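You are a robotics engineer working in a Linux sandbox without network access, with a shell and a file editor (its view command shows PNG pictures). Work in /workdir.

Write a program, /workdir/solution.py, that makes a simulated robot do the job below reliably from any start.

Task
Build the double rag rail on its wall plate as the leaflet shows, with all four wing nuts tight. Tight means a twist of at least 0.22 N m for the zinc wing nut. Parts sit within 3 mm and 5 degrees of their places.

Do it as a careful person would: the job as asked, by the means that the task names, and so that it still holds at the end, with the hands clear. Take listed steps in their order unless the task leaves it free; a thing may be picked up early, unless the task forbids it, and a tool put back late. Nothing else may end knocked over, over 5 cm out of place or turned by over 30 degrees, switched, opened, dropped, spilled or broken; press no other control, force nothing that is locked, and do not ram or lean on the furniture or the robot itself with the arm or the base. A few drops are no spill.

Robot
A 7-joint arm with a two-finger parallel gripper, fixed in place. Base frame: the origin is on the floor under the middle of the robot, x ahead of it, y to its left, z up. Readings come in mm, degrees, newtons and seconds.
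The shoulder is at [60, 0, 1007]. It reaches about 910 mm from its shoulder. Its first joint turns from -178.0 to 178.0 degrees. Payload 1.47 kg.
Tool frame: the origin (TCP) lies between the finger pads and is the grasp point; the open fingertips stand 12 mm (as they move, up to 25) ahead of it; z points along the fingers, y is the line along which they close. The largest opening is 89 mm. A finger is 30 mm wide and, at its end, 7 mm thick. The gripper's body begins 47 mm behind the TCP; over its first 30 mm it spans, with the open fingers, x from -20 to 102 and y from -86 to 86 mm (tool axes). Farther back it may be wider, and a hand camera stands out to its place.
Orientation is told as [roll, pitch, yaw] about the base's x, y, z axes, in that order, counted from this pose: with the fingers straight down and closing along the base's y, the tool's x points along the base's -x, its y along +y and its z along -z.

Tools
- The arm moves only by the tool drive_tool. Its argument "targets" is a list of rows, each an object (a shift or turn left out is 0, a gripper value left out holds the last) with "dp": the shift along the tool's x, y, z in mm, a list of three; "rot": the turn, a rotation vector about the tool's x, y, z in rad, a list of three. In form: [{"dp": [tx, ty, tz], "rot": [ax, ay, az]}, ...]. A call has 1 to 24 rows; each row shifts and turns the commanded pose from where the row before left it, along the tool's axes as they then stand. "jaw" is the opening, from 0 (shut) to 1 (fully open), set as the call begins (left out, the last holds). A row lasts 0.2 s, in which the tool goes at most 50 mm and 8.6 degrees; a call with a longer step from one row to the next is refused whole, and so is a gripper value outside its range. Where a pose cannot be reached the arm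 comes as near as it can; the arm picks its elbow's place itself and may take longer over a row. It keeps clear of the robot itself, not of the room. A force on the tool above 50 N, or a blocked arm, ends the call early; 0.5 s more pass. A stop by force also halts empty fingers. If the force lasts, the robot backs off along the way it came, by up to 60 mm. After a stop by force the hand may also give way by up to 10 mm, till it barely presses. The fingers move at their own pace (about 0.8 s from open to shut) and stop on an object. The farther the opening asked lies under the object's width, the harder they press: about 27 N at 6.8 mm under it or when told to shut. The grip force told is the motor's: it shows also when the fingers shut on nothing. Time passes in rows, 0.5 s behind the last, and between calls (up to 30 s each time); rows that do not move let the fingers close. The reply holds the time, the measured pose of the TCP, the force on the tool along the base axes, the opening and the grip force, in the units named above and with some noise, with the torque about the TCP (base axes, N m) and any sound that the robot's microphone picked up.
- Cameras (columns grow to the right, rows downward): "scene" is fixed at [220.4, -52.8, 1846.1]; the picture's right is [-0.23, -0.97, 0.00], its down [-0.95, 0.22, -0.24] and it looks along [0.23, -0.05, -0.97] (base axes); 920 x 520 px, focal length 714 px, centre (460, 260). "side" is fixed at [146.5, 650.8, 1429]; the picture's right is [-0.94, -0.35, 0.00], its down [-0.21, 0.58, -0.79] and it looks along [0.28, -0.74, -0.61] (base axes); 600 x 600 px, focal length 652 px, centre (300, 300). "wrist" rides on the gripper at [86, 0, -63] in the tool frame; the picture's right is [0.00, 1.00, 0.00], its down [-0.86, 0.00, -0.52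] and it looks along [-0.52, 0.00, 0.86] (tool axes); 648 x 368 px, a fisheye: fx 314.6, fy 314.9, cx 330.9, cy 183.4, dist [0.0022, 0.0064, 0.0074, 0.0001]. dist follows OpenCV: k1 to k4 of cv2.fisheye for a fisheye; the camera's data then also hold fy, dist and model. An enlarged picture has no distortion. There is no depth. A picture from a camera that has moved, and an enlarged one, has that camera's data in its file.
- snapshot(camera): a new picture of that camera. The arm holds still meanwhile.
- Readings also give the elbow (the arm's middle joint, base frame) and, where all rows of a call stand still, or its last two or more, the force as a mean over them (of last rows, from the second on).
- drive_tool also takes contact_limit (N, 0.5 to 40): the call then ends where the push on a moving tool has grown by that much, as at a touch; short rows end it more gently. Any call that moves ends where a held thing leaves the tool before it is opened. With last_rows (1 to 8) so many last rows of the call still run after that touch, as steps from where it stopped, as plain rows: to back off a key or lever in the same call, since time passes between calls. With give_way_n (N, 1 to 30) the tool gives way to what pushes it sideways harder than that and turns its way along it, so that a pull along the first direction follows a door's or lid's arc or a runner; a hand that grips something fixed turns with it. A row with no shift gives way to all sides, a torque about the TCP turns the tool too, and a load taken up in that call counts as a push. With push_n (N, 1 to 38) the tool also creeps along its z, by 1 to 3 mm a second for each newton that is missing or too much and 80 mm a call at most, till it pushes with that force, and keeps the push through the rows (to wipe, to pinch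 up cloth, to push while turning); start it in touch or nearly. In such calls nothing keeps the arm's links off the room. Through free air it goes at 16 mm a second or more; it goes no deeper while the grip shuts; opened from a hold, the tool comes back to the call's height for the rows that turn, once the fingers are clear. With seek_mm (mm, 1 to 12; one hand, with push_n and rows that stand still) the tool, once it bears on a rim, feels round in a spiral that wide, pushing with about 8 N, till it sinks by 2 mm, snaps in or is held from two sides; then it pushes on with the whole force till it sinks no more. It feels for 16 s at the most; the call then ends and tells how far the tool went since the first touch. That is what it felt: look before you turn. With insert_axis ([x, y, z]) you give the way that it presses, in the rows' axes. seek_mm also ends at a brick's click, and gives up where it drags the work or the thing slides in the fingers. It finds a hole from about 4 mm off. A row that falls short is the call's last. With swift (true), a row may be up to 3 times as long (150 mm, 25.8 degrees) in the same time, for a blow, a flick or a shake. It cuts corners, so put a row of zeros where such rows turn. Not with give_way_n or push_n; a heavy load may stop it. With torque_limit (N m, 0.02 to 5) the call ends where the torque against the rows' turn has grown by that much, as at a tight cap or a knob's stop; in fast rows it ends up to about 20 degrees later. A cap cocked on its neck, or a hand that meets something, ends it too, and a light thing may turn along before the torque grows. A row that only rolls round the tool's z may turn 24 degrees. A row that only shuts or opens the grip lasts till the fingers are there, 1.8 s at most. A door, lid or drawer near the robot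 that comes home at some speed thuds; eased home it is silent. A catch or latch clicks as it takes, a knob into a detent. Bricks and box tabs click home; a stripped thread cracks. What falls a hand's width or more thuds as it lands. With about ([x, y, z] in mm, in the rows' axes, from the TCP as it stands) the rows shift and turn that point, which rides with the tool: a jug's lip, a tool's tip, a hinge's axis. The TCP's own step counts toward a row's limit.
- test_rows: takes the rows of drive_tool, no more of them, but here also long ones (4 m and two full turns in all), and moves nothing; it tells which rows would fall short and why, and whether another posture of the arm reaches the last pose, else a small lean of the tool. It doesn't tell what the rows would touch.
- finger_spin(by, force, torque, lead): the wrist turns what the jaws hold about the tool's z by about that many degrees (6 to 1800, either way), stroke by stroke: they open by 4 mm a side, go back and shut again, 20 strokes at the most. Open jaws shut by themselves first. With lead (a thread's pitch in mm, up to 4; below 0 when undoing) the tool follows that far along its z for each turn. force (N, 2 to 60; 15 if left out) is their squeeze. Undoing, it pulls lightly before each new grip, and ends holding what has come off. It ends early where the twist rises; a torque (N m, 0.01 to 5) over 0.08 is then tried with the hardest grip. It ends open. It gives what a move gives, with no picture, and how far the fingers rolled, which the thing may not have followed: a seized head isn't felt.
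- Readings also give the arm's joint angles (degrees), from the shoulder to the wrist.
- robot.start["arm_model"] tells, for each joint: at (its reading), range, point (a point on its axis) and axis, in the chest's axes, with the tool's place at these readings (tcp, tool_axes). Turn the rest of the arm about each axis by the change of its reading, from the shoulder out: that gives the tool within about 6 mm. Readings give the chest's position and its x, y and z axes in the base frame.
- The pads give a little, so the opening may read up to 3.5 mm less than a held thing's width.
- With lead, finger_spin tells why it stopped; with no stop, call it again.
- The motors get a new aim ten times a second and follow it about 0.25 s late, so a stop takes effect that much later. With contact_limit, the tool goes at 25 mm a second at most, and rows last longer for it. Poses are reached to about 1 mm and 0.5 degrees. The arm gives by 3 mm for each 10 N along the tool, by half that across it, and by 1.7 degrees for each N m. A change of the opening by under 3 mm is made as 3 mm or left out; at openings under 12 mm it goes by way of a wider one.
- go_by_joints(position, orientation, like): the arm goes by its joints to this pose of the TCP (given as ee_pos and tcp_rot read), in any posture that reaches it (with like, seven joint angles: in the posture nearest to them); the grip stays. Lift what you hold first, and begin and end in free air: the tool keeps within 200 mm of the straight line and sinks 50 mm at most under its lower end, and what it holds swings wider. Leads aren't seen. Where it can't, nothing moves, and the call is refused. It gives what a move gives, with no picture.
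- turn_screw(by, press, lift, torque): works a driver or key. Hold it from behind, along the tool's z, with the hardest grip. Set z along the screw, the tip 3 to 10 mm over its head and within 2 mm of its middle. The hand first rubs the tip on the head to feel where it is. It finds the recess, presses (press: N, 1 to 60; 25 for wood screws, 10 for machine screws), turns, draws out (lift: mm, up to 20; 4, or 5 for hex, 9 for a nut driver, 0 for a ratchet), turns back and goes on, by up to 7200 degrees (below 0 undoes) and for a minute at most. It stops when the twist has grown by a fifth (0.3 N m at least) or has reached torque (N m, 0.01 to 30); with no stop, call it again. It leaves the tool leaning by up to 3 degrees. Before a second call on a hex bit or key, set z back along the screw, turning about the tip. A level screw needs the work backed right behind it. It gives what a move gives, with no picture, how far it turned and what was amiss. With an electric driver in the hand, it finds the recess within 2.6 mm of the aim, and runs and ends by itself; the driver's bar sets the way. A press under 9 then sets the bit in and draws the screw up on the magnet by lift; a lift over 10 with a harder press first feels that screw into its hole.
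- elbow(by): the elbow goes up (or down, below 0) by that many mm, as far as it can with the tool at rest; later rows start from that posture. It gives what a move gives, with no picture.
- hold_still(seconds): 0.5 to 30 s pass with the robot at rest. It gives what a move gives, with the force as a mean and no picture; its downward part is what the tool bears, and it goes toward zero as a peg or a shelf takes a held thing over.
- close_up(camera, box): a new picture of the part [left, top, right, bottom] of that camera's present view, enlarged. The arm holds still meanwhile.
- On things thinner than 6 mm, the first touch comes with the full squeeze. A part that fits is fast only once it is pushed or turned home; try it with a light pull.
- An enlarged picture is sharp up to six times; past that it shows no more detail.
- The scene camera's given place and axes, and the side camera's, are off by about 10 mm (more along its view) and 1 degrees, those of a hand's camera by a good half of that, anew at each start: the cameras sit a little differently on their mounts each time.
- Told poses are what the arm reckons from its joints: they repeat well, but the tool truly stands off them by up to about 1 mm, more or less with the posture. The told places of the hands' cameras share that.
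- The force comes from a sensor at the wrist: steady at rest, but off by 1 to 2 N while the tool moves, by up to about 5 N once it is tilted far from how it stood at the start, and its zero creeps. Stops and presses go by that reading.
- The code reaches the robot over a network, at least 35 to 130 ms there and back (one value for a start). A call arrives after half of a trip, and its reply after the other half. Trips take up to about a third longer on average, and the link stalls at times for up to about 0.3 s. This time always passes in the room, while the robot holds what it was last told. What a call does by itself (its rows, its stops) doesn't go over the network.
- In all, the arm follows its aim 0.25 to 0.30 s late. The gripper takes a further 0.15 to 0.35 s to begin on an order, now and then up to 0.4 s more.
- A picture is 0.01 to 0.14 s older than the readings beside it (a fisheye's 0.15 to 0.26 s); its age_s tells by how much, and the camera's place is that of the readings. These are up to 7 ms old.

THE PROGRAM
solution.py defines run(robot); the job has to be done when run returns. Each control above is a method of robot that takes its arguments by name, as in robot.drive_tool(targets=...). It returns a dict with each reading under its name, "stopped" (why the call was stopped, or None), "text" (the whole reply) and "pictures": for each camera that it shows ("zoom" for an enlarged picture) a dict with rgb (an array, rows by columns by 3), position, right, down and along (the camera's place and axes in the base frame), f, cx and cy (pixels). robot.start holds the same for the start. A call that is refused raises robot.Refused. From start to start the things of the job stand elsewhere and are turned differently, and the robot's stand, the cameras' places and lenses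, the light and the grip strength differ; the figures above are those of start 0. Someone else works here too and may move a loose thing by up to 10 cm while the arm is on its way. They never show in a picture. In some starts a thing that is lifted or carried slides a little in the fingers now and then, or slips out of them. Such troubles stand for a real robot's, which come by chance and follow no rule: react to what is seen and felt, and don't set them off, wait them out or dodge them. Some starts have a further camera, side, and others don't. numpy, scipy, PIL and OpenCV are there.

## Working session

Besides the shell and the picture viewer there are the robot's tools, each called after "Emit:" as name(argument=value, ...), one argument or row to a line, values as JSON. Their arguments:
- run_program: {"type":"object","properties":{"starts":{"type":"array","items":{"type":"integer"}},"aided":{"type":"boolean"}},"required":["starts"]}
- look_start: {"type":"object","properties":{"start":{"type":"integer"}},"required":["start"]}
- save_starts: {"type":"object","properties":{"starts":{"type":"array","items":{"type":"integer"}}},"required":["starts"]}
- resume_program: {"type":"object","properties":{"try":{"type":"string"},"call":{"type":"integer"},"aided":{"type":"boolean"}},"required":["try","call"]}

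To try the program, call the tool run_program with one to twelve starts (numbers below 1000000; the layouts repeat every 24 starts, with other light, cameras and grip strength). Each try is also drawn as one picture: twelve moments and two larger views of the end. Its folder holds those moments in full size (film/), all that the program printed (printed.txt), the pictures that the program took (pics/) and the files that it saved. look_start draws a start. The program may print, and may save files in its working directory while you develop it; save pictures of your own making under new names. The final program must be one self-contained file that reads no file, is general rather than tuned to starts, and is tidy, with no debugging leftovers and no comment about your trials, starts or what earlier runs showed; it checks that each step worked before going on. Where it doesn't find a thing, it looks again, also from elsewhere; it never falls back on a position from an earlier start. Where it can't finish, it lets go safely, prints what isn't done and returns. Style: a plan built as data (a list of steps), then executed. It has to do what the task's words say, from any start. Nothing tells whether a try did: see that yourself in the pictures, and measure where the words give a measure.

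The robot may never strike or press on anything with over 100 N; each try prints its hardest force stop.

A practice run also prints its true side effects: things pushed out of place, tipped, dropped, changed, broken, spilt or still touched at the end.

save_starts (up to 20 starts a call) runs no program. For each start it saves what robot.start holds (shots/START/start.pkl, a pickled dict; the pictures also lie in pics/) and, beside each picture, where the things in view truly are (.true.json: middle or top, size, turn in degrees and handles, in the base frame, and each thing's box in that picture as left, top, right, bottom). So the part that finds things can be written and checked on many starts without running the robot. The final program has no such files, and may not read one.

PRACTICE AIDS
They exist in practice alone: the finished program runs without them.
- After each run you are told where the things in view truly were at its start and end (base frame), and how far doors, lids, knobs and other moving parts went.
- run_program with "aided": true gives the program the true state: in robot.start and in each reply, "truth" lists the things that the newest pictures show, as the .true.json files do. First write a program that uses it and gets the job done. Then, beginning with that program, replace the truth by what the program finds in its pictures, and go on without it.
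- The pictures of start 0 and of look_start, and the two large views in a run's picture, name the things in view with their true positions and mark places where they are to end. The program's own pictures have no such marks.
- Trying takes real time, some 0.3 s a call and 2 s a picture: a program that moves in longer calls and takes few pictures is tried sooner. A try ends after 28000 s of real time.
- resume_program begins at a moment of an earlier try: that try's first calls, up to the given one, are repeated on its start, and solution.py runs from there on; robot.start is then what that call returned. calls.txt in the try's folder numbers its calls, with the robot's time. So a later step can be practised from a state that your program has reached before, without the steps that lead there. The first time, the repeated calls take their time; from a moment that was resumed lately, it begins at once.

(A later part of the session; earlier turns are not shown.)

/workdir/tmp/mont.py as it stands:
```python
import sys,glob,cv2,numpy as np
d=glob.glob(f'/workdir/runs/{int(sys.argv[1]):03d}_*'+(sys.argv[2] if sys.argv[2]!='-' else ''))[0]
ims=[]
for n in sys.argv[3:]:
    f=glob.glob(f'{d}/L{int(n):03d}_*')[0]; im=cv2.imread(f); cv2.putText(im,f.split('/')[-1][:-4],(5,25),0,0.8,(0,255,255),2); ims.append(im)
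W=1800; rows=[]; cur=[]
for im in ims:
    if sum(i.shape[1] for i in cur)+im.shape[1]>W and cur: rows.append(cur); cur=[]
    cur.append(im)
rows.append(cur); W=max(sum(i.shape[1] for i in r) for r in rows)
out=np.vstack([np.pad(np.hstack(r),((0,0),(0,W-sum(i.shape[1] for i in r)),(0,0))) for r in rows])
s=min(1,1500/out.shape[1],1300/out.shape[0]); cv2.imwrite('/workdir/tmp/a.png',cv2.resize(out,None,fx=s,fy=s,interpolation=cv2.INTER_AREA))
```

```bash
cd /workdir; grep -v "   call" runs/020*/log.txt | grep -v " stroke " | cut -c1-190 | head -150
```

```text
  1 c561 t702 bar  0.48 [-1.4  0.8  0. ] [0. 0. 0.]
  2 c582 t728 bar  0.47 [ 0.2 -0.4 -0.1] [0. 0. 0.]
##### 11 centre the far rail bar True t 727.6 cpu 2
== checkpoint 11 call 582
  3 c590 t735 bar  0.45 [-1.6  0.1 -0.1] [0. 0. 0.]
  4 c608 t757 bar  0.42 [-0.2 -0.6  0. ] [0. 0. 0.]
##### 12 centre the near rail bar True t 757.2 cpu 3
== checkpoint 12 call 608
  5 c609 t757 grasp open 45 width 37 bite 2.5 polar [ 253.    4.  774.    0.   -0. -129.] 0.00 [-12.5   0.   17.9] [-55.7  76.7 -56.1]
  6 c613 t769 hover wing nut 0.61 [319.9  26.5 756.9] [ 80.5 -39.5 -13.6] moved [-0.  -0.2  0.8] [-0.5  0.8 -0. ]
  7 c616 t776 shut width 37.2 force 27.3 [-0.3, 0.6, 0.5] 0.00 [-12.4  -0.7  16.6] [-56.8  77.2 -56.1]
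  8 c620 t780 held wing nut 0.71 [-12.6  -0.1  16.5] [-56.5  77.  -55.6] moved [-0.2  0.6 -0.1] [ 0.5 -0.2  0.4]
  9 c621 t780 berth [ 454.   21.  777.  -70.   23. -108.] 0.00 [483.4 152.5 760.4] [15.9 -2.1 20.3]
 10 c623 t786 short  0.00 [481.8 165.2 776.7] [ 83.6 -79.3  62. ]
 11 c633 t797 examine wing nut 0.12 [478.2 168.1 749.7] [ 94.1 -96.8  26.9]
 12 c633 t797 !!! screw on the near left wing nut: the wing nut is not where it was 0.00 [0. 0. 0.] [0. 0. 0.]
 13 c657 t826 plate  0.73 [ 509.9 -120.3  749.2] [  0.   -0.  -89.8] moved [ 0.4  0.2 -0. ] [ 0.  -0.   0.1]
 14 c665 t837 examine wing nut 0.42 [480.9 175.6 758.8] [  0.6  -1.6 -86.9]
 15 c673 t852 examine wing nut 0.61 [ 496.6 -513.2  748.3] [88.1  6.8  4.1]
 16 c681 t864 examine wing nut 0.62 [ 570.1 -506.7  748.2] [ 95.3 -42.4 -52.7]
 17 c690 t880 examine wing nut 0.49 [298.8 176.7 750. ] [56.9 63.2 76. ]
 18 c691 t880 grasp open 45 width 37 bite 2.5 polar [300.  36. 774. -11. -17. -33.] 0.00 [-12.5   0.   22.4] [-64.9  62.9 -75.1]
 19 c695 t891 hover wing nut 0.48 [298.5 176.7 750.2] [56.8 63.2 76. ] moved [-0.2  0.2  1.1] [ 0.3 -0.4 -0.2]
 20 c698 t900 shut width 38.1 force 26.9 [-2.2, -1.0, 5.2] 0.00 [-11.6   1.   21. ] [-64.8  63.2 -74.2]
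 21 c702 t903 held wing nut 0.68 [-11.6  -0.3  20.7] [-65.3  59.9 -69.6] moved [-0.  -1.3 -0.4] [ 1.4 -0.7  5.1]
 22 c703 t903 berth [451.  22. 778. -74.   2. -87.] 0.00 [482.1 156.  761. ] [23.7  4.4 20. ]
 23 c707 t912 short  1.17 [477.1 171.6 778.9] [ 99.2 -63.   71.3]
 24 c717 t923 examine wing nut 0.48 [481.2 160.1 758.6] [-0.1  0.3 20. ]
 25 c718 t923 grasp open 28 width 16 bite 7.0 polar [451.  21. 776.   0.   0.  -1.] 0.00 [-0.   0.  17.5] [-180.   -0.   -0.]
 26 c722 t932 hover wing nut 0.60 [481.  160.3 758.9] [ 0.   0.1 20.1] moved [-0.2  0.2  0.4] [ 0.1 -0.2  0.1]
 27 c726 t939 !!! screw on the near left wing nut: the fingers met something beside the wing nut 0.00 [0. 0. 0.] [0. 0. 0.]
 28 c751 t965 plate  0.73 [ 509.8 -120.5  749.1] [  0.1  -0.  -89.9] moved [-0.1 -0.2 -0. ] [ 0.   0.  -0.1]
 29 c759 t975 examine wing nut 0.46 [482.7 156.  758.6] [ 0.2  0.1 20.2]
 30 c767 t986 examine wing nut 0.44 [477.6 182.6 758.7] [  0.5  -1.3 -76. ]
 31 c768 t986 grasp open 28 width 16 bite 7.0 polar [455.  24. 776.  -1.  -1.  80.] 0.00 [-0.   0.  17.5] [ -0. 180.   0.]
 32 c772 t995 hover wing nut 0.48 [477.5 182.7 758.6] [ -0.4   0.  -76. ] moved [-0.1  0.1 -0.1] [0.1 1.5 0.1]
 33 c775 t1003 shut width 16.0 force 26.6 [-0.3, 0.6, 0.3] 0.00 [ 0.6  0.1 18.1] [  -0.2 -179.8   -2.4]
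 34 c779 t1006 held wing nut 0.58 [ 0.3  0.2 18.1] [  1.  179.1   1.2] moved [-0.3  0.1 -0. ] [-0.7 -1.1 -0.5]
 35 c782 t1010 held wing nut 0.60 [ 0.7  0.1 17.6] [  0.5 179.7   1.7] moved [ 0.4 -0.  -0.5] [0.3 0.6 0.3]
 36 c783 t1010 plate  0.84 [ 510.  -120.4  749.2] [  0.1   0.  -89.9] moved [0.2 0.2 0. ] [ 0. -0.  0.]
 37 c790 t1018 touch -112 68 8.31 [0.1 0.  8.3] [-0. -0.  0.]
 38 c793 t1026 pull 16.0 5.27 [0.  0.3 7.4] [  -0.    -0.2 -179.9]
 39 c799 t1032 plate  0.67 [ 510.1 -120.8  749.3] [  0.1  -0.  -89.9] moved [ 0.1 -0.4  0.1] [-0. -0. -0.]
 40 c800 t1032 nut  0.65 [-0.   0.1  7.9] [  0.2   0.1 158.8]
 66 c872 t1152 plate  0.78 [ 510.  -120.5  749.2] [  0.   -0.1 -89.9] moved [-0.   0.3 -0.1] [-0.  0.  0.]
 67 c873 t1152 nut  0.63 [-0.   0.1  0.8] [  0.1   0.  109.9]
##### 13 screw on the near left wing nut True t 1152.2 cpu 56
== checkpoint 13 call 873
 68 c874 t1152 grasp open 28 width 16 bite 7.0 polar [451.  20. 776.   0.   0.  -0.] 0.00 [-0.  -0.  17.5] [-180.   -0.   -0.]
 69 c878 t1157 hover wing nut 0.54 [482.7 155.9 759.1] [-0.1  0.  20.3] moved [-0.1 -0.1  0.5] [-0.3 -0.1  0.1]
 70 c881 t1164 shut width 16.0 force 26.7 [-0.1, 0.7, 0.2] 0.00 [ 0.8  0.4 18.2] [179.7   0.2  -0.1]
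 71 c885 t1168 held wing nut 0.68 [ 0.6  0.  18.2] [179.5   0.3   0.6] moved [-0.2 -0.3 -0.1] [-0.2 -0.4  0.1]
 72 c888 t1171 held wing nut 0.57 [ 0.5  0.  18.2] [179.6   0.4   0.5] moved [-0.1 -0.   0.1] [0.1 0.  0.1]
 73 c889 t1171 plate  0.76 [ 509.6 -120.6  749.3] [  0.    0.  -89.9] moved [-0.4 -0.1  0.1] [ 0.1  0.1 -0. ]
 74 c896 t1180 touch -111 69 7.92 [-0.3  0.5  7.9] [-0.   0.1 -0.1]
 75 c899 t1187 pull 16.0 5.08 [0.5 0.7 7.2] [ -0.8   0.  179.8]
 76 c905 t1193 plate  0.86 [ 509.4 -120.8  749.4] [  0.    0.1 -89.8] moved [-0.2 -0.2  0.1] [0.  0.  0.1]
 77 c906 t1193 nut  0.60 [-0.  -0.2  7.7] [  0.1  -0.1 155.3]
101 c977 t1319 plate  0.71 [ 509.6 -120.5  749.3] [ -0.    0.1 -89.8] moved [ 0.2  0.3 -0.1] [-0.  0.  0.]
102 c978 t1319 nut  0.63 [0.  0.1 0.9] [  0.    0.1 104.8]
##### 14 screw on the far left wing nut True t 1319.4 cpu 58
== checkpoint 14 call 978
103 c979 t1319 grasp open 49 width 37 bite 7.0 polar [684. -50. 766.   0.  -0. -33.] 0.00 [-12.5   0.   18.7] [-70.3  68.7 -70.2]
104 c983 t1328 hover wing nut 0.62 [ 496.4 -513.2  747.9] [89.3  5.7  4.6] moved [ 0.  -0.4  1. ] [-0.4 -0.7 -0.1]
105 c986 t1335 shut width 38.1 force 26.8 [0.0, 0.5, 0.0] 0.00 [-12.9   2.5  18.8] [-70.6  69.1 -69.4]
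106 c990 t1339 held wing nut 0.74 [-13.5   0.3  18.8] [-69.2  70.6 -72.7] moved [-0.6 -2.2  0. ] [-0.9 -0.6 -3.2]
107 c991 t1339 berth [449.  24. 779. -74.   0. -93.] 0.00 [477.4 168.  760.4] [15.7  3.5 21.7]
108 c994 t1349 short  0.00 [470.6 181.3 779. ] [ 99.5 -68.4  77.3]
109 c1004 t1360 examine wing nut 0.43 [475.2 171.6 758.6] [  -0.1   -0.4 -156.7]
110 c1005 t1360 grasp open 28 width 16 bite 7.0 polar [449.  22. 776.  -0.   0.   1.] 0.00 [ 0.  -0.  17.5] [ -0. 180.   0.]
111 c1009 t1369 hover wing nut 0.50 [474.7 171.1 758.9] [   0.    -0.5 -156.6] moved [-0.4 -0.5  0.3] [-0.  -0.1  0.1]
112 c1012 t1376 shut width 16.0 force 27.1 [-0.1, 0.7, 0.3] 0.00 [ 0.5  0.5 17.8] [ -0.1 179.9  -0.1]
113 c1016 t1380 held wing nut 0.63 [ 0.5  0.1 17.6] [ -0.1 179.5  -0.1] moved [ 0.  -0.4 -0.2] [-0.  -0.4  0. ]
114 c1019 t1383 held wing nut 0.63 [ 0.4  0.  17.7] [ -0.2 179.4   0.1] moved [-0.  -0.1  0. ] [ 0.1 -0.1  0. ]
115 c1020 t1383 plate  0.82 [ 509.1 -120.1  749.2] [ -0.    0.1 -89.9] moved [-0.5  0.4 -0.1] [-0.  -0.  -0.1]
116 c1025 t1390 touch -130 50 8.37 [-0.4  0.4  8.4] [ 0.2 -0.   0.1]
117 c1028 t1399 pull 15.1 4.88 [0.3 0.1 7.9] [ -0.1   0.5 180. ]
118 c1035 t1406 plate  0.74 [ 508.9 -120.1  749.4] [ -0.    0.  -89.8] moved [-0.2  0.   0.2] [-0.  -0.   0.1]
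119 c1036 t1406 nut  0.61 [-0.   0.   7.6] [  0.   -0.1 120.8]
142 c1105 t1525 plate  0.90 [ 508.9 -120.   749.4] [  0.   0. -90.] moved [ 0.1  0.1 -0. ] [ 0.  -0.  -0.3]
143 c1106 t1525 nut  0.65 [0.  0.1 0.9] [-0.  -0.  72.2]
##### 15 screw on the near right wing nut True t 1525.3 cpu 66
== checkpoint 15 call 1106
144 c1107 t1525 grasp open 35 width 27 bite 3.25 polar [719. -45. 771.   1. -12. -45.] 0.00 [-9.  -1.3 23.8] [-87.3   3.8 -41.8]
145 c1111 t1533 hover wing nut 0.60 [ 569.9 -507.   747.4] [ 94.8 -42.6 -53.4] moved [-0.1 -0.5  0.4] [ 0.1  0.7 -0.7]
146 c1114 t1540 shut width 10.1 force 27.0 [0.4, -0.4, 2.8] 0.00 [-9.1  1.2 25. ] [-88.1   2.9 -41.1]
147 c1116 t1544 !!! screw on the far right wing nut: the fingers missed the wing nut 0.00 [0. 0. 0.] [0. 0. 0.]
148 c1141 t1573 plate  0.78 [ 509.3 -120.4  749.3] [  0.   -0.  -90.1] moved [ 0.4 -0.5 -0.1] [-0. -0. -0.]
149 c1149 t1584 examine wing nut 0.59 [ 565.1 -505.8  748. ] [-55.4 -78.4  58.4]
150 c1150 t1584 grasp open 28 width 20 bite 4.0 polar [715. -45. 776.  -0.   0. -45.] 0.00 [ 0.  -0.1 27.6] [-14.7 117.  117.1]
151 c1154 t1598 hover wing nut 0.70 [ 565.3 -506.   748.1] [-54.5 -78.7  58.3] moved [ 0.2 -0.2  0.1] [0.7 0.3 0.4]
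152 c1157 t1605 shut width 13.2 force 27.0 [0.2, -0.1, 2.8] 0.00 [-0.6  1.  29.1] [-15.2 117.1 116.4]
153 c1159 t1608 !!! screw on the far right wing nut: the arm did not get through: out of reach 0.00 [0. 0. 0.] [0. 0. 0.]
154 c1161 t1609 !!! screw on the far right wing nut: the arm did not get through: out of reach 0.00 [0. 0. 0.] [0. 0. 0.]
155 c1165 t1613 held wing nut 0.48 [-10.9   5.1  25.5] [-19.6 122.  112.7] moved [-10.2   4.2  -3.6] [-4.6 -0.9  2.4]
156 c1166 t1613 berth [ 452.  -49.  785.  -19.    0. -104.] 0.00 [ 355.4 -339.5  757. ] [-88.3 -20.4  20.4]
157 c1170 t1621 short  5.93 [ 355.2 -343.3  790.9] [  37.5 -158.2   12.3]
158 c1195 t1649 plate  0.75 [ 509.2 -120.1  749.4] [  0.   -0.  -90.1] moved [-0.1  0.3  0.1] [ 0. -0.  0.]
159 c1204 t1661 examine wing nut 0.51 [ 349.7 -335.2  757. ] [ 15.5 107.1  96.5]
160 c1205 t1661 grasp open 45 width 37 bite 4.0 polar [440. -48. 774.   0.  -0. 104.] 0.00 [-12.5  -0.   16.6] [-81.1  59.6 -82. ]
161 c1209 t1676 hover wing nut 0.60 [ 349.7 -335.   757.4] [ 14.8 106.   97.3] moved [-0.   0.2  0.4] [ 0.8 -0.8  0.3]
162 c1212 t1684 shut width 37.2 force 26.8 [-0.2, 0.2, 0.1] 0.00 [-12.4   0.   16.1] [-81.9  60.7 -82.1]
163 c1216 t1687 held wing nut 0.64 [-11.9   0.3  16.1] [-81.9  62.3 -83.4] moved [ 0.5  0.2 -0. ] [-0.4  0.5 -1.8]
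164 c1217 t1687 berth [444.  22. 776. -63. -38. -61.] 0.00 [481.7 157.1 760.4] [13.3  9.4 34.5]
165 c1221 t1697 short  11.64 [474.  162.7 788. ] [121.7 -44.5  92.3]
166 c1231 t1708 examine wing nut 0.46 [482.6 154.6 758.6] [  -0.1   -0.4 -151.2]
167 c1232 t1708 grasp open 28 width 16 bite 7.0 polar [450.  20. 776.  -0.   0.   9.] 0.00 [ 0.  -0.  17.5] [  -0. -180.    0.]
168 c1236 t1717 hover wing nut 0.55 [482.2 154.1 758.7] [  -0.2   -0.1 -151.4] moved [-0.4 -0.5  0.1] [ 0.2  0.1 -0.2]
169 c1239 t1724 shut width 16.0 force 26.9 [0.1, 0.5, 0.1] 0.00 [-0.8  0.9 16.9] [   0.7 -179.8    0. ]
170 c1243 t1728 held wing nut 0.65 [-0.9  0.  16.4] [ -0.4 179.6  -0.7] moved [-0.1 -0.9 -0.5] [-0.4 -0.6 -0.2]
171 c1246 t1732 held wing nut 0.60 [-0.9 -0.  16.4] [ -0.4 179.7  -0.4] moved [-0.  -0.1  0.1] [ 0.2  0.1 -0. ]
172 c1247 t1732 plate  0.69 [ 508.7 -119.8  749.6] [  0.   -0.  -89.9] moved [-0.5  0.3  0.2] [-0.   0.   0.1]
173 c1254 t1741 touch -125 55 7.56 [ 0.3 -0.1  7.6] [-0.1 -0.  -0.2]
174 c1257 t1751 pull 15.1 4.98 [ 0.1 -0.1  7. ] [  0.3   0.2 179.9]
175 c1264 t1758 plate  0.77 [ 508.6 -120.1  748.9] [ -0.1  -0.1 -90.2] moved [-0.1 -0.3 -0.8] [-0.1  0.  -0.3]
176 c1265 t1758 nut  0.58 [0.2 0.  8. ] [  0.1  -0.  164.7]
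200 c1339 t1881 plate  0.76 [ 508.3 -119.8  749. ] [ -0.    0.  -90.3] moved [-0.3  0.3  0.1] [ 0.1  0.  -0.1]
201 c1340 t1881 nut  0.67 [0.1 0.2 1. ] [ 0.  -0.  96.9]
##### 16 screw on the far right wing nut True t 1881.2 cpu 106
== checkpoint 16 call 1340
202 c1344 t1886 plate  0.82 [ 508.6 -119.9  749.2] [  0.1   0.  -90.3] moved [ 0.3 -0.1  0.2] [ 0.1 -0.   0.1]
203 c1345 t1886 nut  0.57 [0.  0.2 1.1] [  0.2  -0.1 110.1]
210 c1362 t1904 plate  0.76 [ 508.7 -119.6  749.2] [  0.1   0.  -90.3] moved [ 0.   0.3 -0. ] [-0.  -0.  -0.1]
211 c1363 t1904 nut  0.63 [0.  0.1 0.9] [  0.  -0. 108.]
##### 17 check that the near left wing nut is still tight True t 1904.2 cpu 107
== checkpoint 17 call 1363
212 c1367 t1908 plate  0.70 [ 508.7 -119.8  749.1] [  0.    0.  -90.3] moved [ 0.1 -0.3 -0.1] [0. 0. 0.]
213 c1368 t1908 nut  0.66 [0.  0.2 0.9] [ -0.1   0.1 105. ]
220 c1385 t1926 plate  0.72 [ 508.7 -120.   749. ] [  0.    0.1 -90.4] moved [-0.  -0.1 -0.1] [-0.   0.  -0.1]
221 c1386 t1926 nut  0.65 [0.  0.2 1. ] [ -0.    0.1 102.8]
##### 18 check that the far left wing nut is still tight True t 1926.1 cpu 107
== checkpoint 18 call 1386
222 c1390 t1930 plate  0.83 [ 508.5 -119.8  749.2] [  0.   -0.  -90.3] moved [-0.2  0.1  0.2] [-0. -0.  0.]
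223 c1391 t1930 nut  0.66 [0.  0.2 1. ] [ 0.  -0.  72.4]
231 c1412 t1953 plate  0.86 [ 507.8 -119.8  749.3] [ -0.    0.  -90.3] moved [-0.7  0.   0.1] [-0.  0.  0.]
232 c1413 t1953 nut  0.66 [0.  0.1 0.9] [-0.  -0.1 66. ]
##### 19 check that the near right wing nut is still tight True t 1953.0 cpu 108
== checkpoint 19 call 1413
233 c1417 t1956 plate  0.79 [ 508.2 -120.1  749.4] [ -0.    0.  -90.3] moved [ 0.4 -0.3  0.1] [ 0.   0.  -0.1]
234 c1418 t1956 nut  0.54 [0.1 0.2 0.9] [-0.3  0.1 97.1]
241 c1435 t1976 plate  0.76 [ 508.3 -119.7  749.5] [  0.    0.1 -90.4] moved [0.2 0.4 0.1] [ 0.  -0.  -0.1]
242 c1436 t1976 nut  0.67 [0.1 0.2 1. ] [-0.   0.  94.9]
##### 20 check that the far right wing nut is still tight True t 1975.7 cpu 109
== checkpoint 20 call 1436
```

View /workdir/runs/020_start0/film.png

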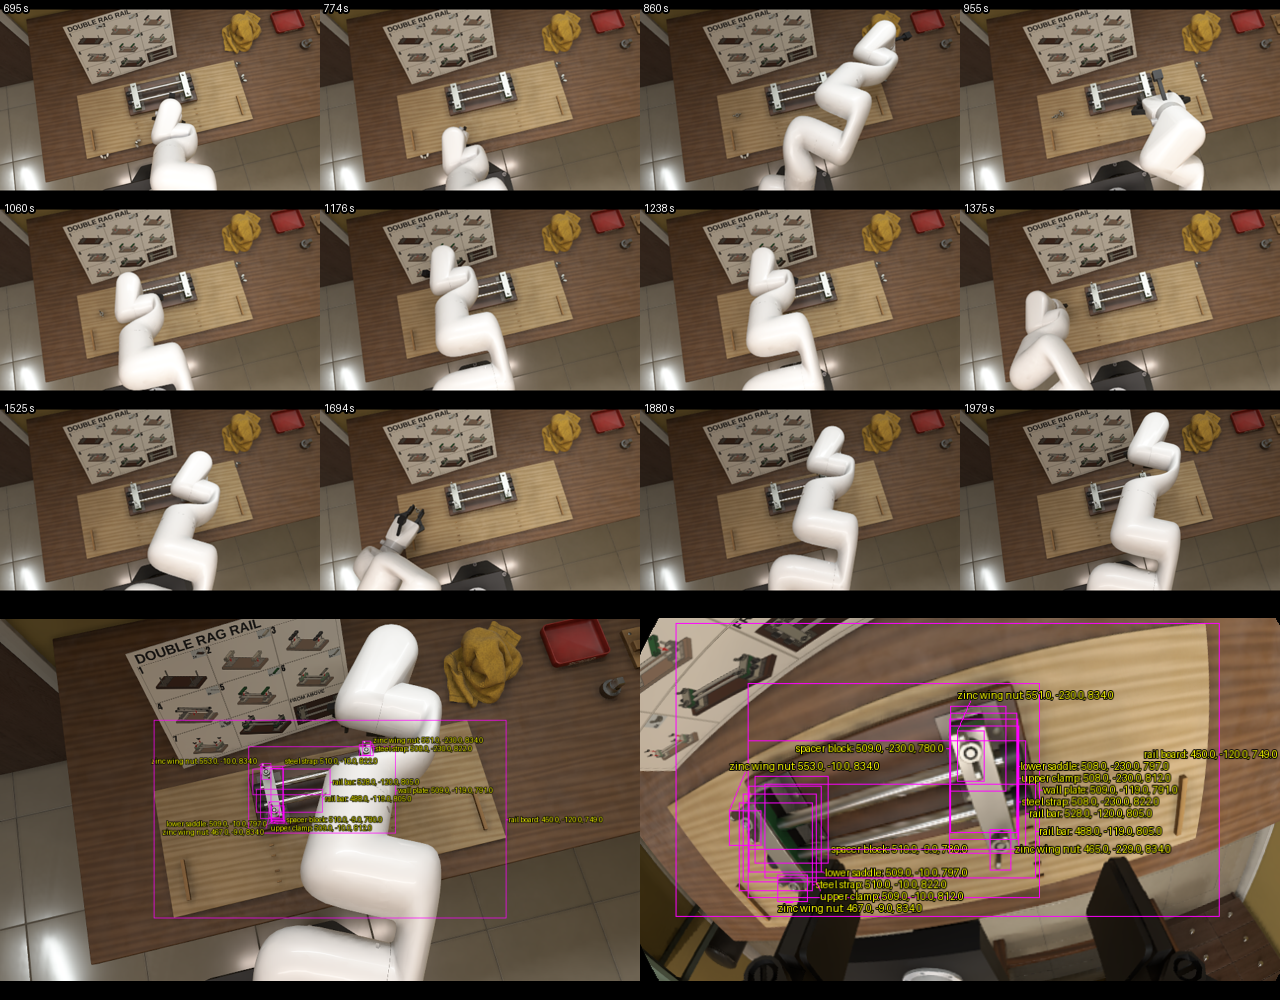

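```bash
cd /workdir; grep " stroke " runs/020*/log.txt | cut -c1-120 | sed -n '1,26p;94,125p'; grep "   call" runs/020*/log.txt | awk '$2>=620 && $2<=735 || $2>=1150 && $2<=1225' | sed 's/ft_torque[^|]*|//; s/grip_force[^|]*|//; s/the commanded pose now.*//' | cut -c1-330; python3 tmp/mont.py 20 - 11 14 24 26
```

```text
 41 c806 t1044 stroke w 16.0 F [-0.6, 0.7, 0.2] h -101 nut 7.9 tool 7.3 0.01 [ 0.3  0.7 16.9] [0. 0. 0.]
 42 c810 t1052 stroke w 16.0 F [0.6, 3.3, -0.2] h -101 nut 7.3 tool 6.8 0.03 [-0.4  0.1 17. ] [0. 0. 0.]
 43 c814 t1060 stroke w 16.0 F [-0.2, 0.4, -0.4] h -101 nut 6.7 tool 5.8 0.02 [-0.3  0.3 16.7] [0. 0. 0.]
 44 c818 t1068 stroke w 16.0 F [0.1, 0.6, -0.2] h -101 nut 6.1 tool 5.1 0.00 [ 0.1  0.5 16.6] [0. 0. 0.]
 45 c822 t1076 stroke w 16.0 F [0.4, 3.1, 0.1] h -101 nut 5.4 tool 4.3 0.04 [ 0.2  0.4 16.4] [0. 0. 0.]
 46 c826 t1083 stroke w 16.0 F [0.2, 0.5, -0.2] h -101 nut 4.8 tool 3.9 0.01 [ 0.1  0.4 16.6] [0. 0. 0.]
 47 c830 t1090 stroke w 16.0 F [0.7, 3.0, 0.2] h -101 nut 4.2 tool 3.1 0.04 [ 0.4  0.4 16.5] [0. 0. 0.]
 48 c834 t1099 stroke w 16.0 F [-0.1, 0.1, -0.2] h -101 nut 3.6 tool 2.5 -0.01 [-0.1  0.2 16.5] [0. 0. 0.]
 49 c838 t1106 stroke w 16.0 F [-0.2, 0.4, -0.1] h -101 nut 2.9 tool 2.1 0.03 [-0.1  0.3 16.7] [0. 0. 0.]
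 50 c842 t1116 stroke w 16.0 F [0.5, 3.3, -0.1] h -101 nut 2.3 tool 1.3 0.04 [ 0.   0.8 16.5] [0. 0. 0.]
 51 c846 t1124 stroke w 16.0 F [0.8, 2.6, -0.1] h -101 nut 1.7 tool 0.8 0.07 [ 0.1  0.2 16.7] [0. 0. 0.]
 52 c850 t1131 stroke w 15.1 F [-0.3, 1.1, 0.0] h 50 nut 1.1 tool 1.5 -0.07 [-0.5 -0.2 18. ] [0. 0. 0.]
 53 c851 t1132 stroke w 15.1 F [-0.8, 0.6, -0.1] h 46 nut 1.1 tool 1.6 0.11 [-0.7 -0.1 18.1] [0. 0. 0.]
 54 c852 t1133 stroke w 15.1 F [-0.3, 0.6, -0.1] h 42 nut 1.1 tool 1.6 0.13 [-0.7 -0.  18.1] [0. 0. 0.]
 55 c853 t1134 stroke w 15.1 F [0.2, 0.5, 0.2] h 38 nut 1.1 tool 1.5 0.17 [-0.7 -0.  18. ] [0. 0. 0.]
 56 c854 t1135 stroke w 15.1 F [-0.1, 0.4, 0.5] h 34 nut 1.1 tool 1.5 0.16 [-0.7 -0.  18. ] [0. 0. 0.]
 57 c855 t1136 stroke w 15.1 F [0.1, 0.5, -0.3] h 30 nut 1.1 tool 1.5 0.20 [-0.8  0.1 18. ] [0. 0. 0.]
 58 c856 t1137 stroke w 15.1 F [0.4, 0.2, -0.2] h 26 nut 1.1 tool 1.5 0.22 [-0.8  0.1 18. ] [0. 0. 0.]
 59 c857 t1138 stroke w 15.1 F [-0.4, 0.4, 0.0] h 22 nut 1.1 tool 1.5 0.24 [-0.8  0.1 18. ] [0. 0. 0.]
 60 c858 t1139 stroke w 15.1 F [0.1, 0.4, -0.2] h 18 nut 1.1 tool 1.5 0.35 [-0.7  0.1 18. ] [0. 0. 0.]
 61 c859 t1140 stroke w 15.1 F [0.6, -0.1, -0.3] h 14 nut 1.1 tool 1.5 0.33 [-0.8  0.2 18. ] [0. 0. 0.]
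 62 c861 t1142 stroke w 15.1 F [0.1, 0.1, 0.0] h 10 nut 1.1 tool 1.5 0.27 [-0.7  0.2 18. ] [0. 0. 0.]
 63 c863 t1144 stroke w 15.1 F [0.3, -0.1, 0.0] h 6 nut 1.1 tool 1.5 0.30 [-0.7  0.2 18. ] [0. 0. 0.]
 64 c865 t1146 stroke w 15.7 F [-0.6, -0.4, 0.5] h 2 nut 1.1 tool 1.5 0.33 [-0.7  0.2 18. ] [0. 0. 0.]
 65 c867 t1148 stroke w 15.7 F [0.6, -0.1, 0.0] h -2 nut 1.1 tool 1.5 0.41 [-0.6  0.3 18. ] [0. 0. 0.]
 78 c912 t1205 stroke w 16.0 F [0.5, 4.1, -0.4] h -111 nut 7.8 tool 6.8 0.03 [-0.3  0.5 16.5] [0. 0. 0.]
204 c1351 t1894 stroke w 16.0 F [0.4, 0.2, 0.1] h 16 nut 1.2 tool 1.6 0.07 [-0.5  0.3 17.9] [0. 0. 0.]
205 c1352 t1895 stroke w 16.0 F [0.4, 0.8, 0.2] h 12 nut 1.2 tool 1.6 0.04 [-0.5  0.3 17.9] [0. 0. 0.]
206 c1353 t1896 stroke w 15.7 F [0.1, 0.5, 0.1] h 8 nut 1.2 tool 1.6 0.01 [-0.6  0.4 17.9] [0. 0. 0.]
207 c1354 t1897 stroke w 15.1 F [0.0, 1.0, 0.0] h 4 nut 1.2 tool 1.6 -0.03 [-0.6  0.4 17.9] [0. 0. 0.]
208 c1355 t1898 stroke w 15.1 F [0.4, 0.2, 0.0] h -0 nut 1.2 tool 1.6 0.12 [-0.5  0.4 17.9] [0. 0. 0.]
209 c1357 t1900 stroke w 15.7 F [-0.9, -0.3, 1.6] h -4 nut 1.2 tool 1.6 0.40 [-0.4  0.3 17.9] [0. 0. 0.]
214 c1374 t1916 stroke w 16.0 F [0.0, 0.7, 0.1] h 11 nut 1.0 tool 1.4 0.06 [-0.5  0.  17.9] [0. 0. 0.]
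215 c1375 t1917 stroke w 15.7 F [-0.1, 0.8, 0.4] h 7 nut 1.0 tool 1.4 0.03 [-0.6  0.  17.9] [0. 0. 0.]
216 c1376 t1918 stroke w 15.7 F [0.3, 0.7, 0.0] h 3 nut 1.0 tool 1.3 -0.01 [-0.5  0.1 17.8] [0. 0. 0.]
217 c1377 t1919 stroke w 15.1 F [0.4, 0.6, 0.3] h -1 nut 1.0 tool 1.3 -0.04 [-0.6  0.  17.8] [0. 0. 0.]
218 c1378 t1920 stroke w 15.1 F [0.3, 0.1, 0.1] h -5 nut 1.0 tool 1.3 0.09 [-0.5  0.  17.8] [0. 0. 0.]
219 c1380 t1922 stroke w 15.7 F [1.2, 0.0, 0.0] h -9 nut 1.0 tool 1.3 0.42 [-0.4  0.  17.8] [0. 0. 0.]
224 c1399 t1941 stroke w 16.0 F [0.1, 1.2, 0.0] h -22 nut 1.0 tool 2.1 0.08 [ 0.1  0.  18.6] [0. 0. 0.]
225 c1400 t1942 stroke w 15.7 F [0.0, 0.9, 0.3] h -26 nut 1.0 tool 2.1 0.05 [ 0.1  0.  18.6] [0. 0. 0.]
226 c1401 t1943 stroke w 15.7 F [0.0, 0.7, 0.1] h -30 nut 1.0 tool 2.1 0.02 [ 0.1  0.  18.6] [0. 0. 0.]
227 c1402 t1944 stroke w 15.1 F [-0.3, 0.7, 0.0] h -34 nut 1.0 tool 2.1 -0.03 [ 0.1 -0.1 18.6] [0. 0. 0.]
228 c1403 t1945 stroke w 15.1 F [-0.2, 0.8, 0.4] h -38 nut 1.0 tool 2.1 0.19 [ 0.   0.  18.6] [0. 0. 0.]
229 c1405 t1947 stroke w 15.7 F [-1.5, 1.2, 2.1] h -42 nut 1.0 tool 2.1 0.35 [ 0.   0.3 18.6] [0. 0. 0.]
230 c1407 t1949 stroke w 15.7 F [-2.5, 1.2, 1.7] h -46 nut 1.0 tool 2.1 0.43 [-0.2  0.4 18.6] [0. 0. 0.]
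235 c1424 t1966 stroke w 16.0 F [0.1, 1.0, 0.1] h 3 nut 0.9 tool 1.9 0.03 [ 0.1  0.2 18.5] [0. 0. 0.]
236 c1425 t1966 stroke w 15.7 F [0.0, 0.3, 0.8] h -1 nut 0.9 tool 1.9 0.02 [ 0.   0.2 18.5] [0. 0. 0.]
237 c1426 t1968 stroke w 15.7 F [-0.1, 0.9, 0.4] h -5 nut 0.9 tool 1.9 0.00 [ 0.1  0.2 18.5] [0. 0. 0.]
238 c1427 t1968 stroke w 15.1 F [0.3, 0.6, 0.2] h -9 nut 0.9 tool 1.9 -0.03 [ 0.1  0.2 18.5] [0. 0. 0.]
239 c1428 t1969 stroke w 15.1 F [-0.1, 0.7, 0.3] h -13 nut 0.9 tool 1.9 0.17 [ 0.   0.2 18.5] [0. 0. 0.]
240 c1430 t1972 stroke w 15.7 F [-0.6, 0.7, 0.9] h -17 nut 0.9 tool 1.9 0.39 [ 0.   0.3 18.5] [0. 0. 0.]
   call 697 drive_tool {'contact_limit': 4.0} t: 897.6 | ee_pos: [302.5, 178.0, 773.3] | tcp_rot: [0.1, 19.9, -176.5] | contact_force: [-0.5, -0.4, 1.2] |  gripper_width: 45.9 |  stopped in row 22: the force on the tool changed by as much as was asked; 
   call 705 drive_tool {'contact_limit': 4.0} t: 908.1 | ee_pos: [476.6, 171.8, 791.9] | tcp_rot: [15.6, 73.7, 126.9] | contact_force: [-0.8, 0.9, -0.5] |  gripper_width: 37.5 |  stopped in row 3: the force on the tool changed by as much as was asked; 
   call 706 drive_tool {'contact_limit': 4.0} t: 910.7 | ee_pos: [476.9, 171.6, 778.9] | tcp_rot: [15.6, 73.8, 126.8] | contact_force: [-0.3, 0.8, -0.3] |  gripper_width: 37.5 |  stopped in row 9: the force on the tool changed by as much as was asked; 
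   call 707 drive_tool {'contact_limit': 4.0} t: 911.8 | ee_pos: [477.1, 171.6, 778.9] | tcp_rot: [15.5, 73.8, 126.8] | contact_force: [-0.4, 0.2, 0.3] |  gripper_width: 37.5 |  stopped in row 2: the force on the tool changed by as much as was asked; 
   call 724 drive_tool {'contact_limit': 4.0} t: 936.5 | ee_pos: [480.9, 161.7, 785.0] | tcp_rot: [-0.4, -0.6, -160.1] | contact_force: [0.1, 0.9, -0.4] |  gripper_width: 28.0 |  stopped in row 16: the force on the tool changed by as much as was asked; 
   call 725 drive_tool {'contact_limit': 4.0} t: 937.6 | ee_pos: [481.3, 159.7, 784.7] | tcp_rot: [0.2, -0.4, -160.1] | contact_force: [-0.1, 1.0, 0.5] |  gripper_width: 28.0 |  stopped in row 3: the force on the tool changed by as much as was asked; 
   call 1168 drive_tool {'contact_limit': 4.0} t: 1617.7 | ee_pos: [356.4, -343.6, 792.1] | tcp_rot: [-4.7, 18.7, 25.8] | contact_force: [0.1, 0.2, -0.1] |  gripper_width: 9.5 |  stopped in row 6: the force on the tool changed by as much as was asked; 
   call 1169 drive_tool {'contact_limit': 4.0} t: 1619.3 | ee_pos: [355.1, -343.3, 791.1] | tcp_rot: [-4.7, 18.7, 25.8] | contact_force: [-0.2, 0.5, 0.8] |  gripper_width: 9.5 |  stopped in row 5: the force on the tool changed by as much as was asked; 
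   call 1170 drive_tool {'contact_limit': 4.0} t: 1620.8 | ee_pos: [355.2, -343.3, 790.9] | tcp_rot: [-4.6, 18.5, 25.9] | contact_force: [-0.2, 0.7, 0.4] |  gripper_width: 9.5 |  stopped in row 4: the force on the tool changed by as much as was asked; 
   call 1220 drive_tool {'contact_limit': 4.0} t: 1696.4 | ee_pos: [474.0, 162.6, 787.7] | tcp_rot: [-7.7, 73.2, 134.2] | contact_force: [-0.3, 0.4, -0.5] |  gripper_width: 37.2 |  stopped in row 4: the force on the tool changed by as much as was asked; 
   call 1221 drive_tool {'contact_limit': 4.0} t: 1697.4 | ee_pos: [474.0, 162.7, 788.0] | tcp_rot: [-8.3, 73.4, 133.6] | contact_force: [-0.3, 0.6, -0.5] |  gripper_width: 37.2 |  stopped in row 2: the force on the tool changed by as much as was asked; 
```

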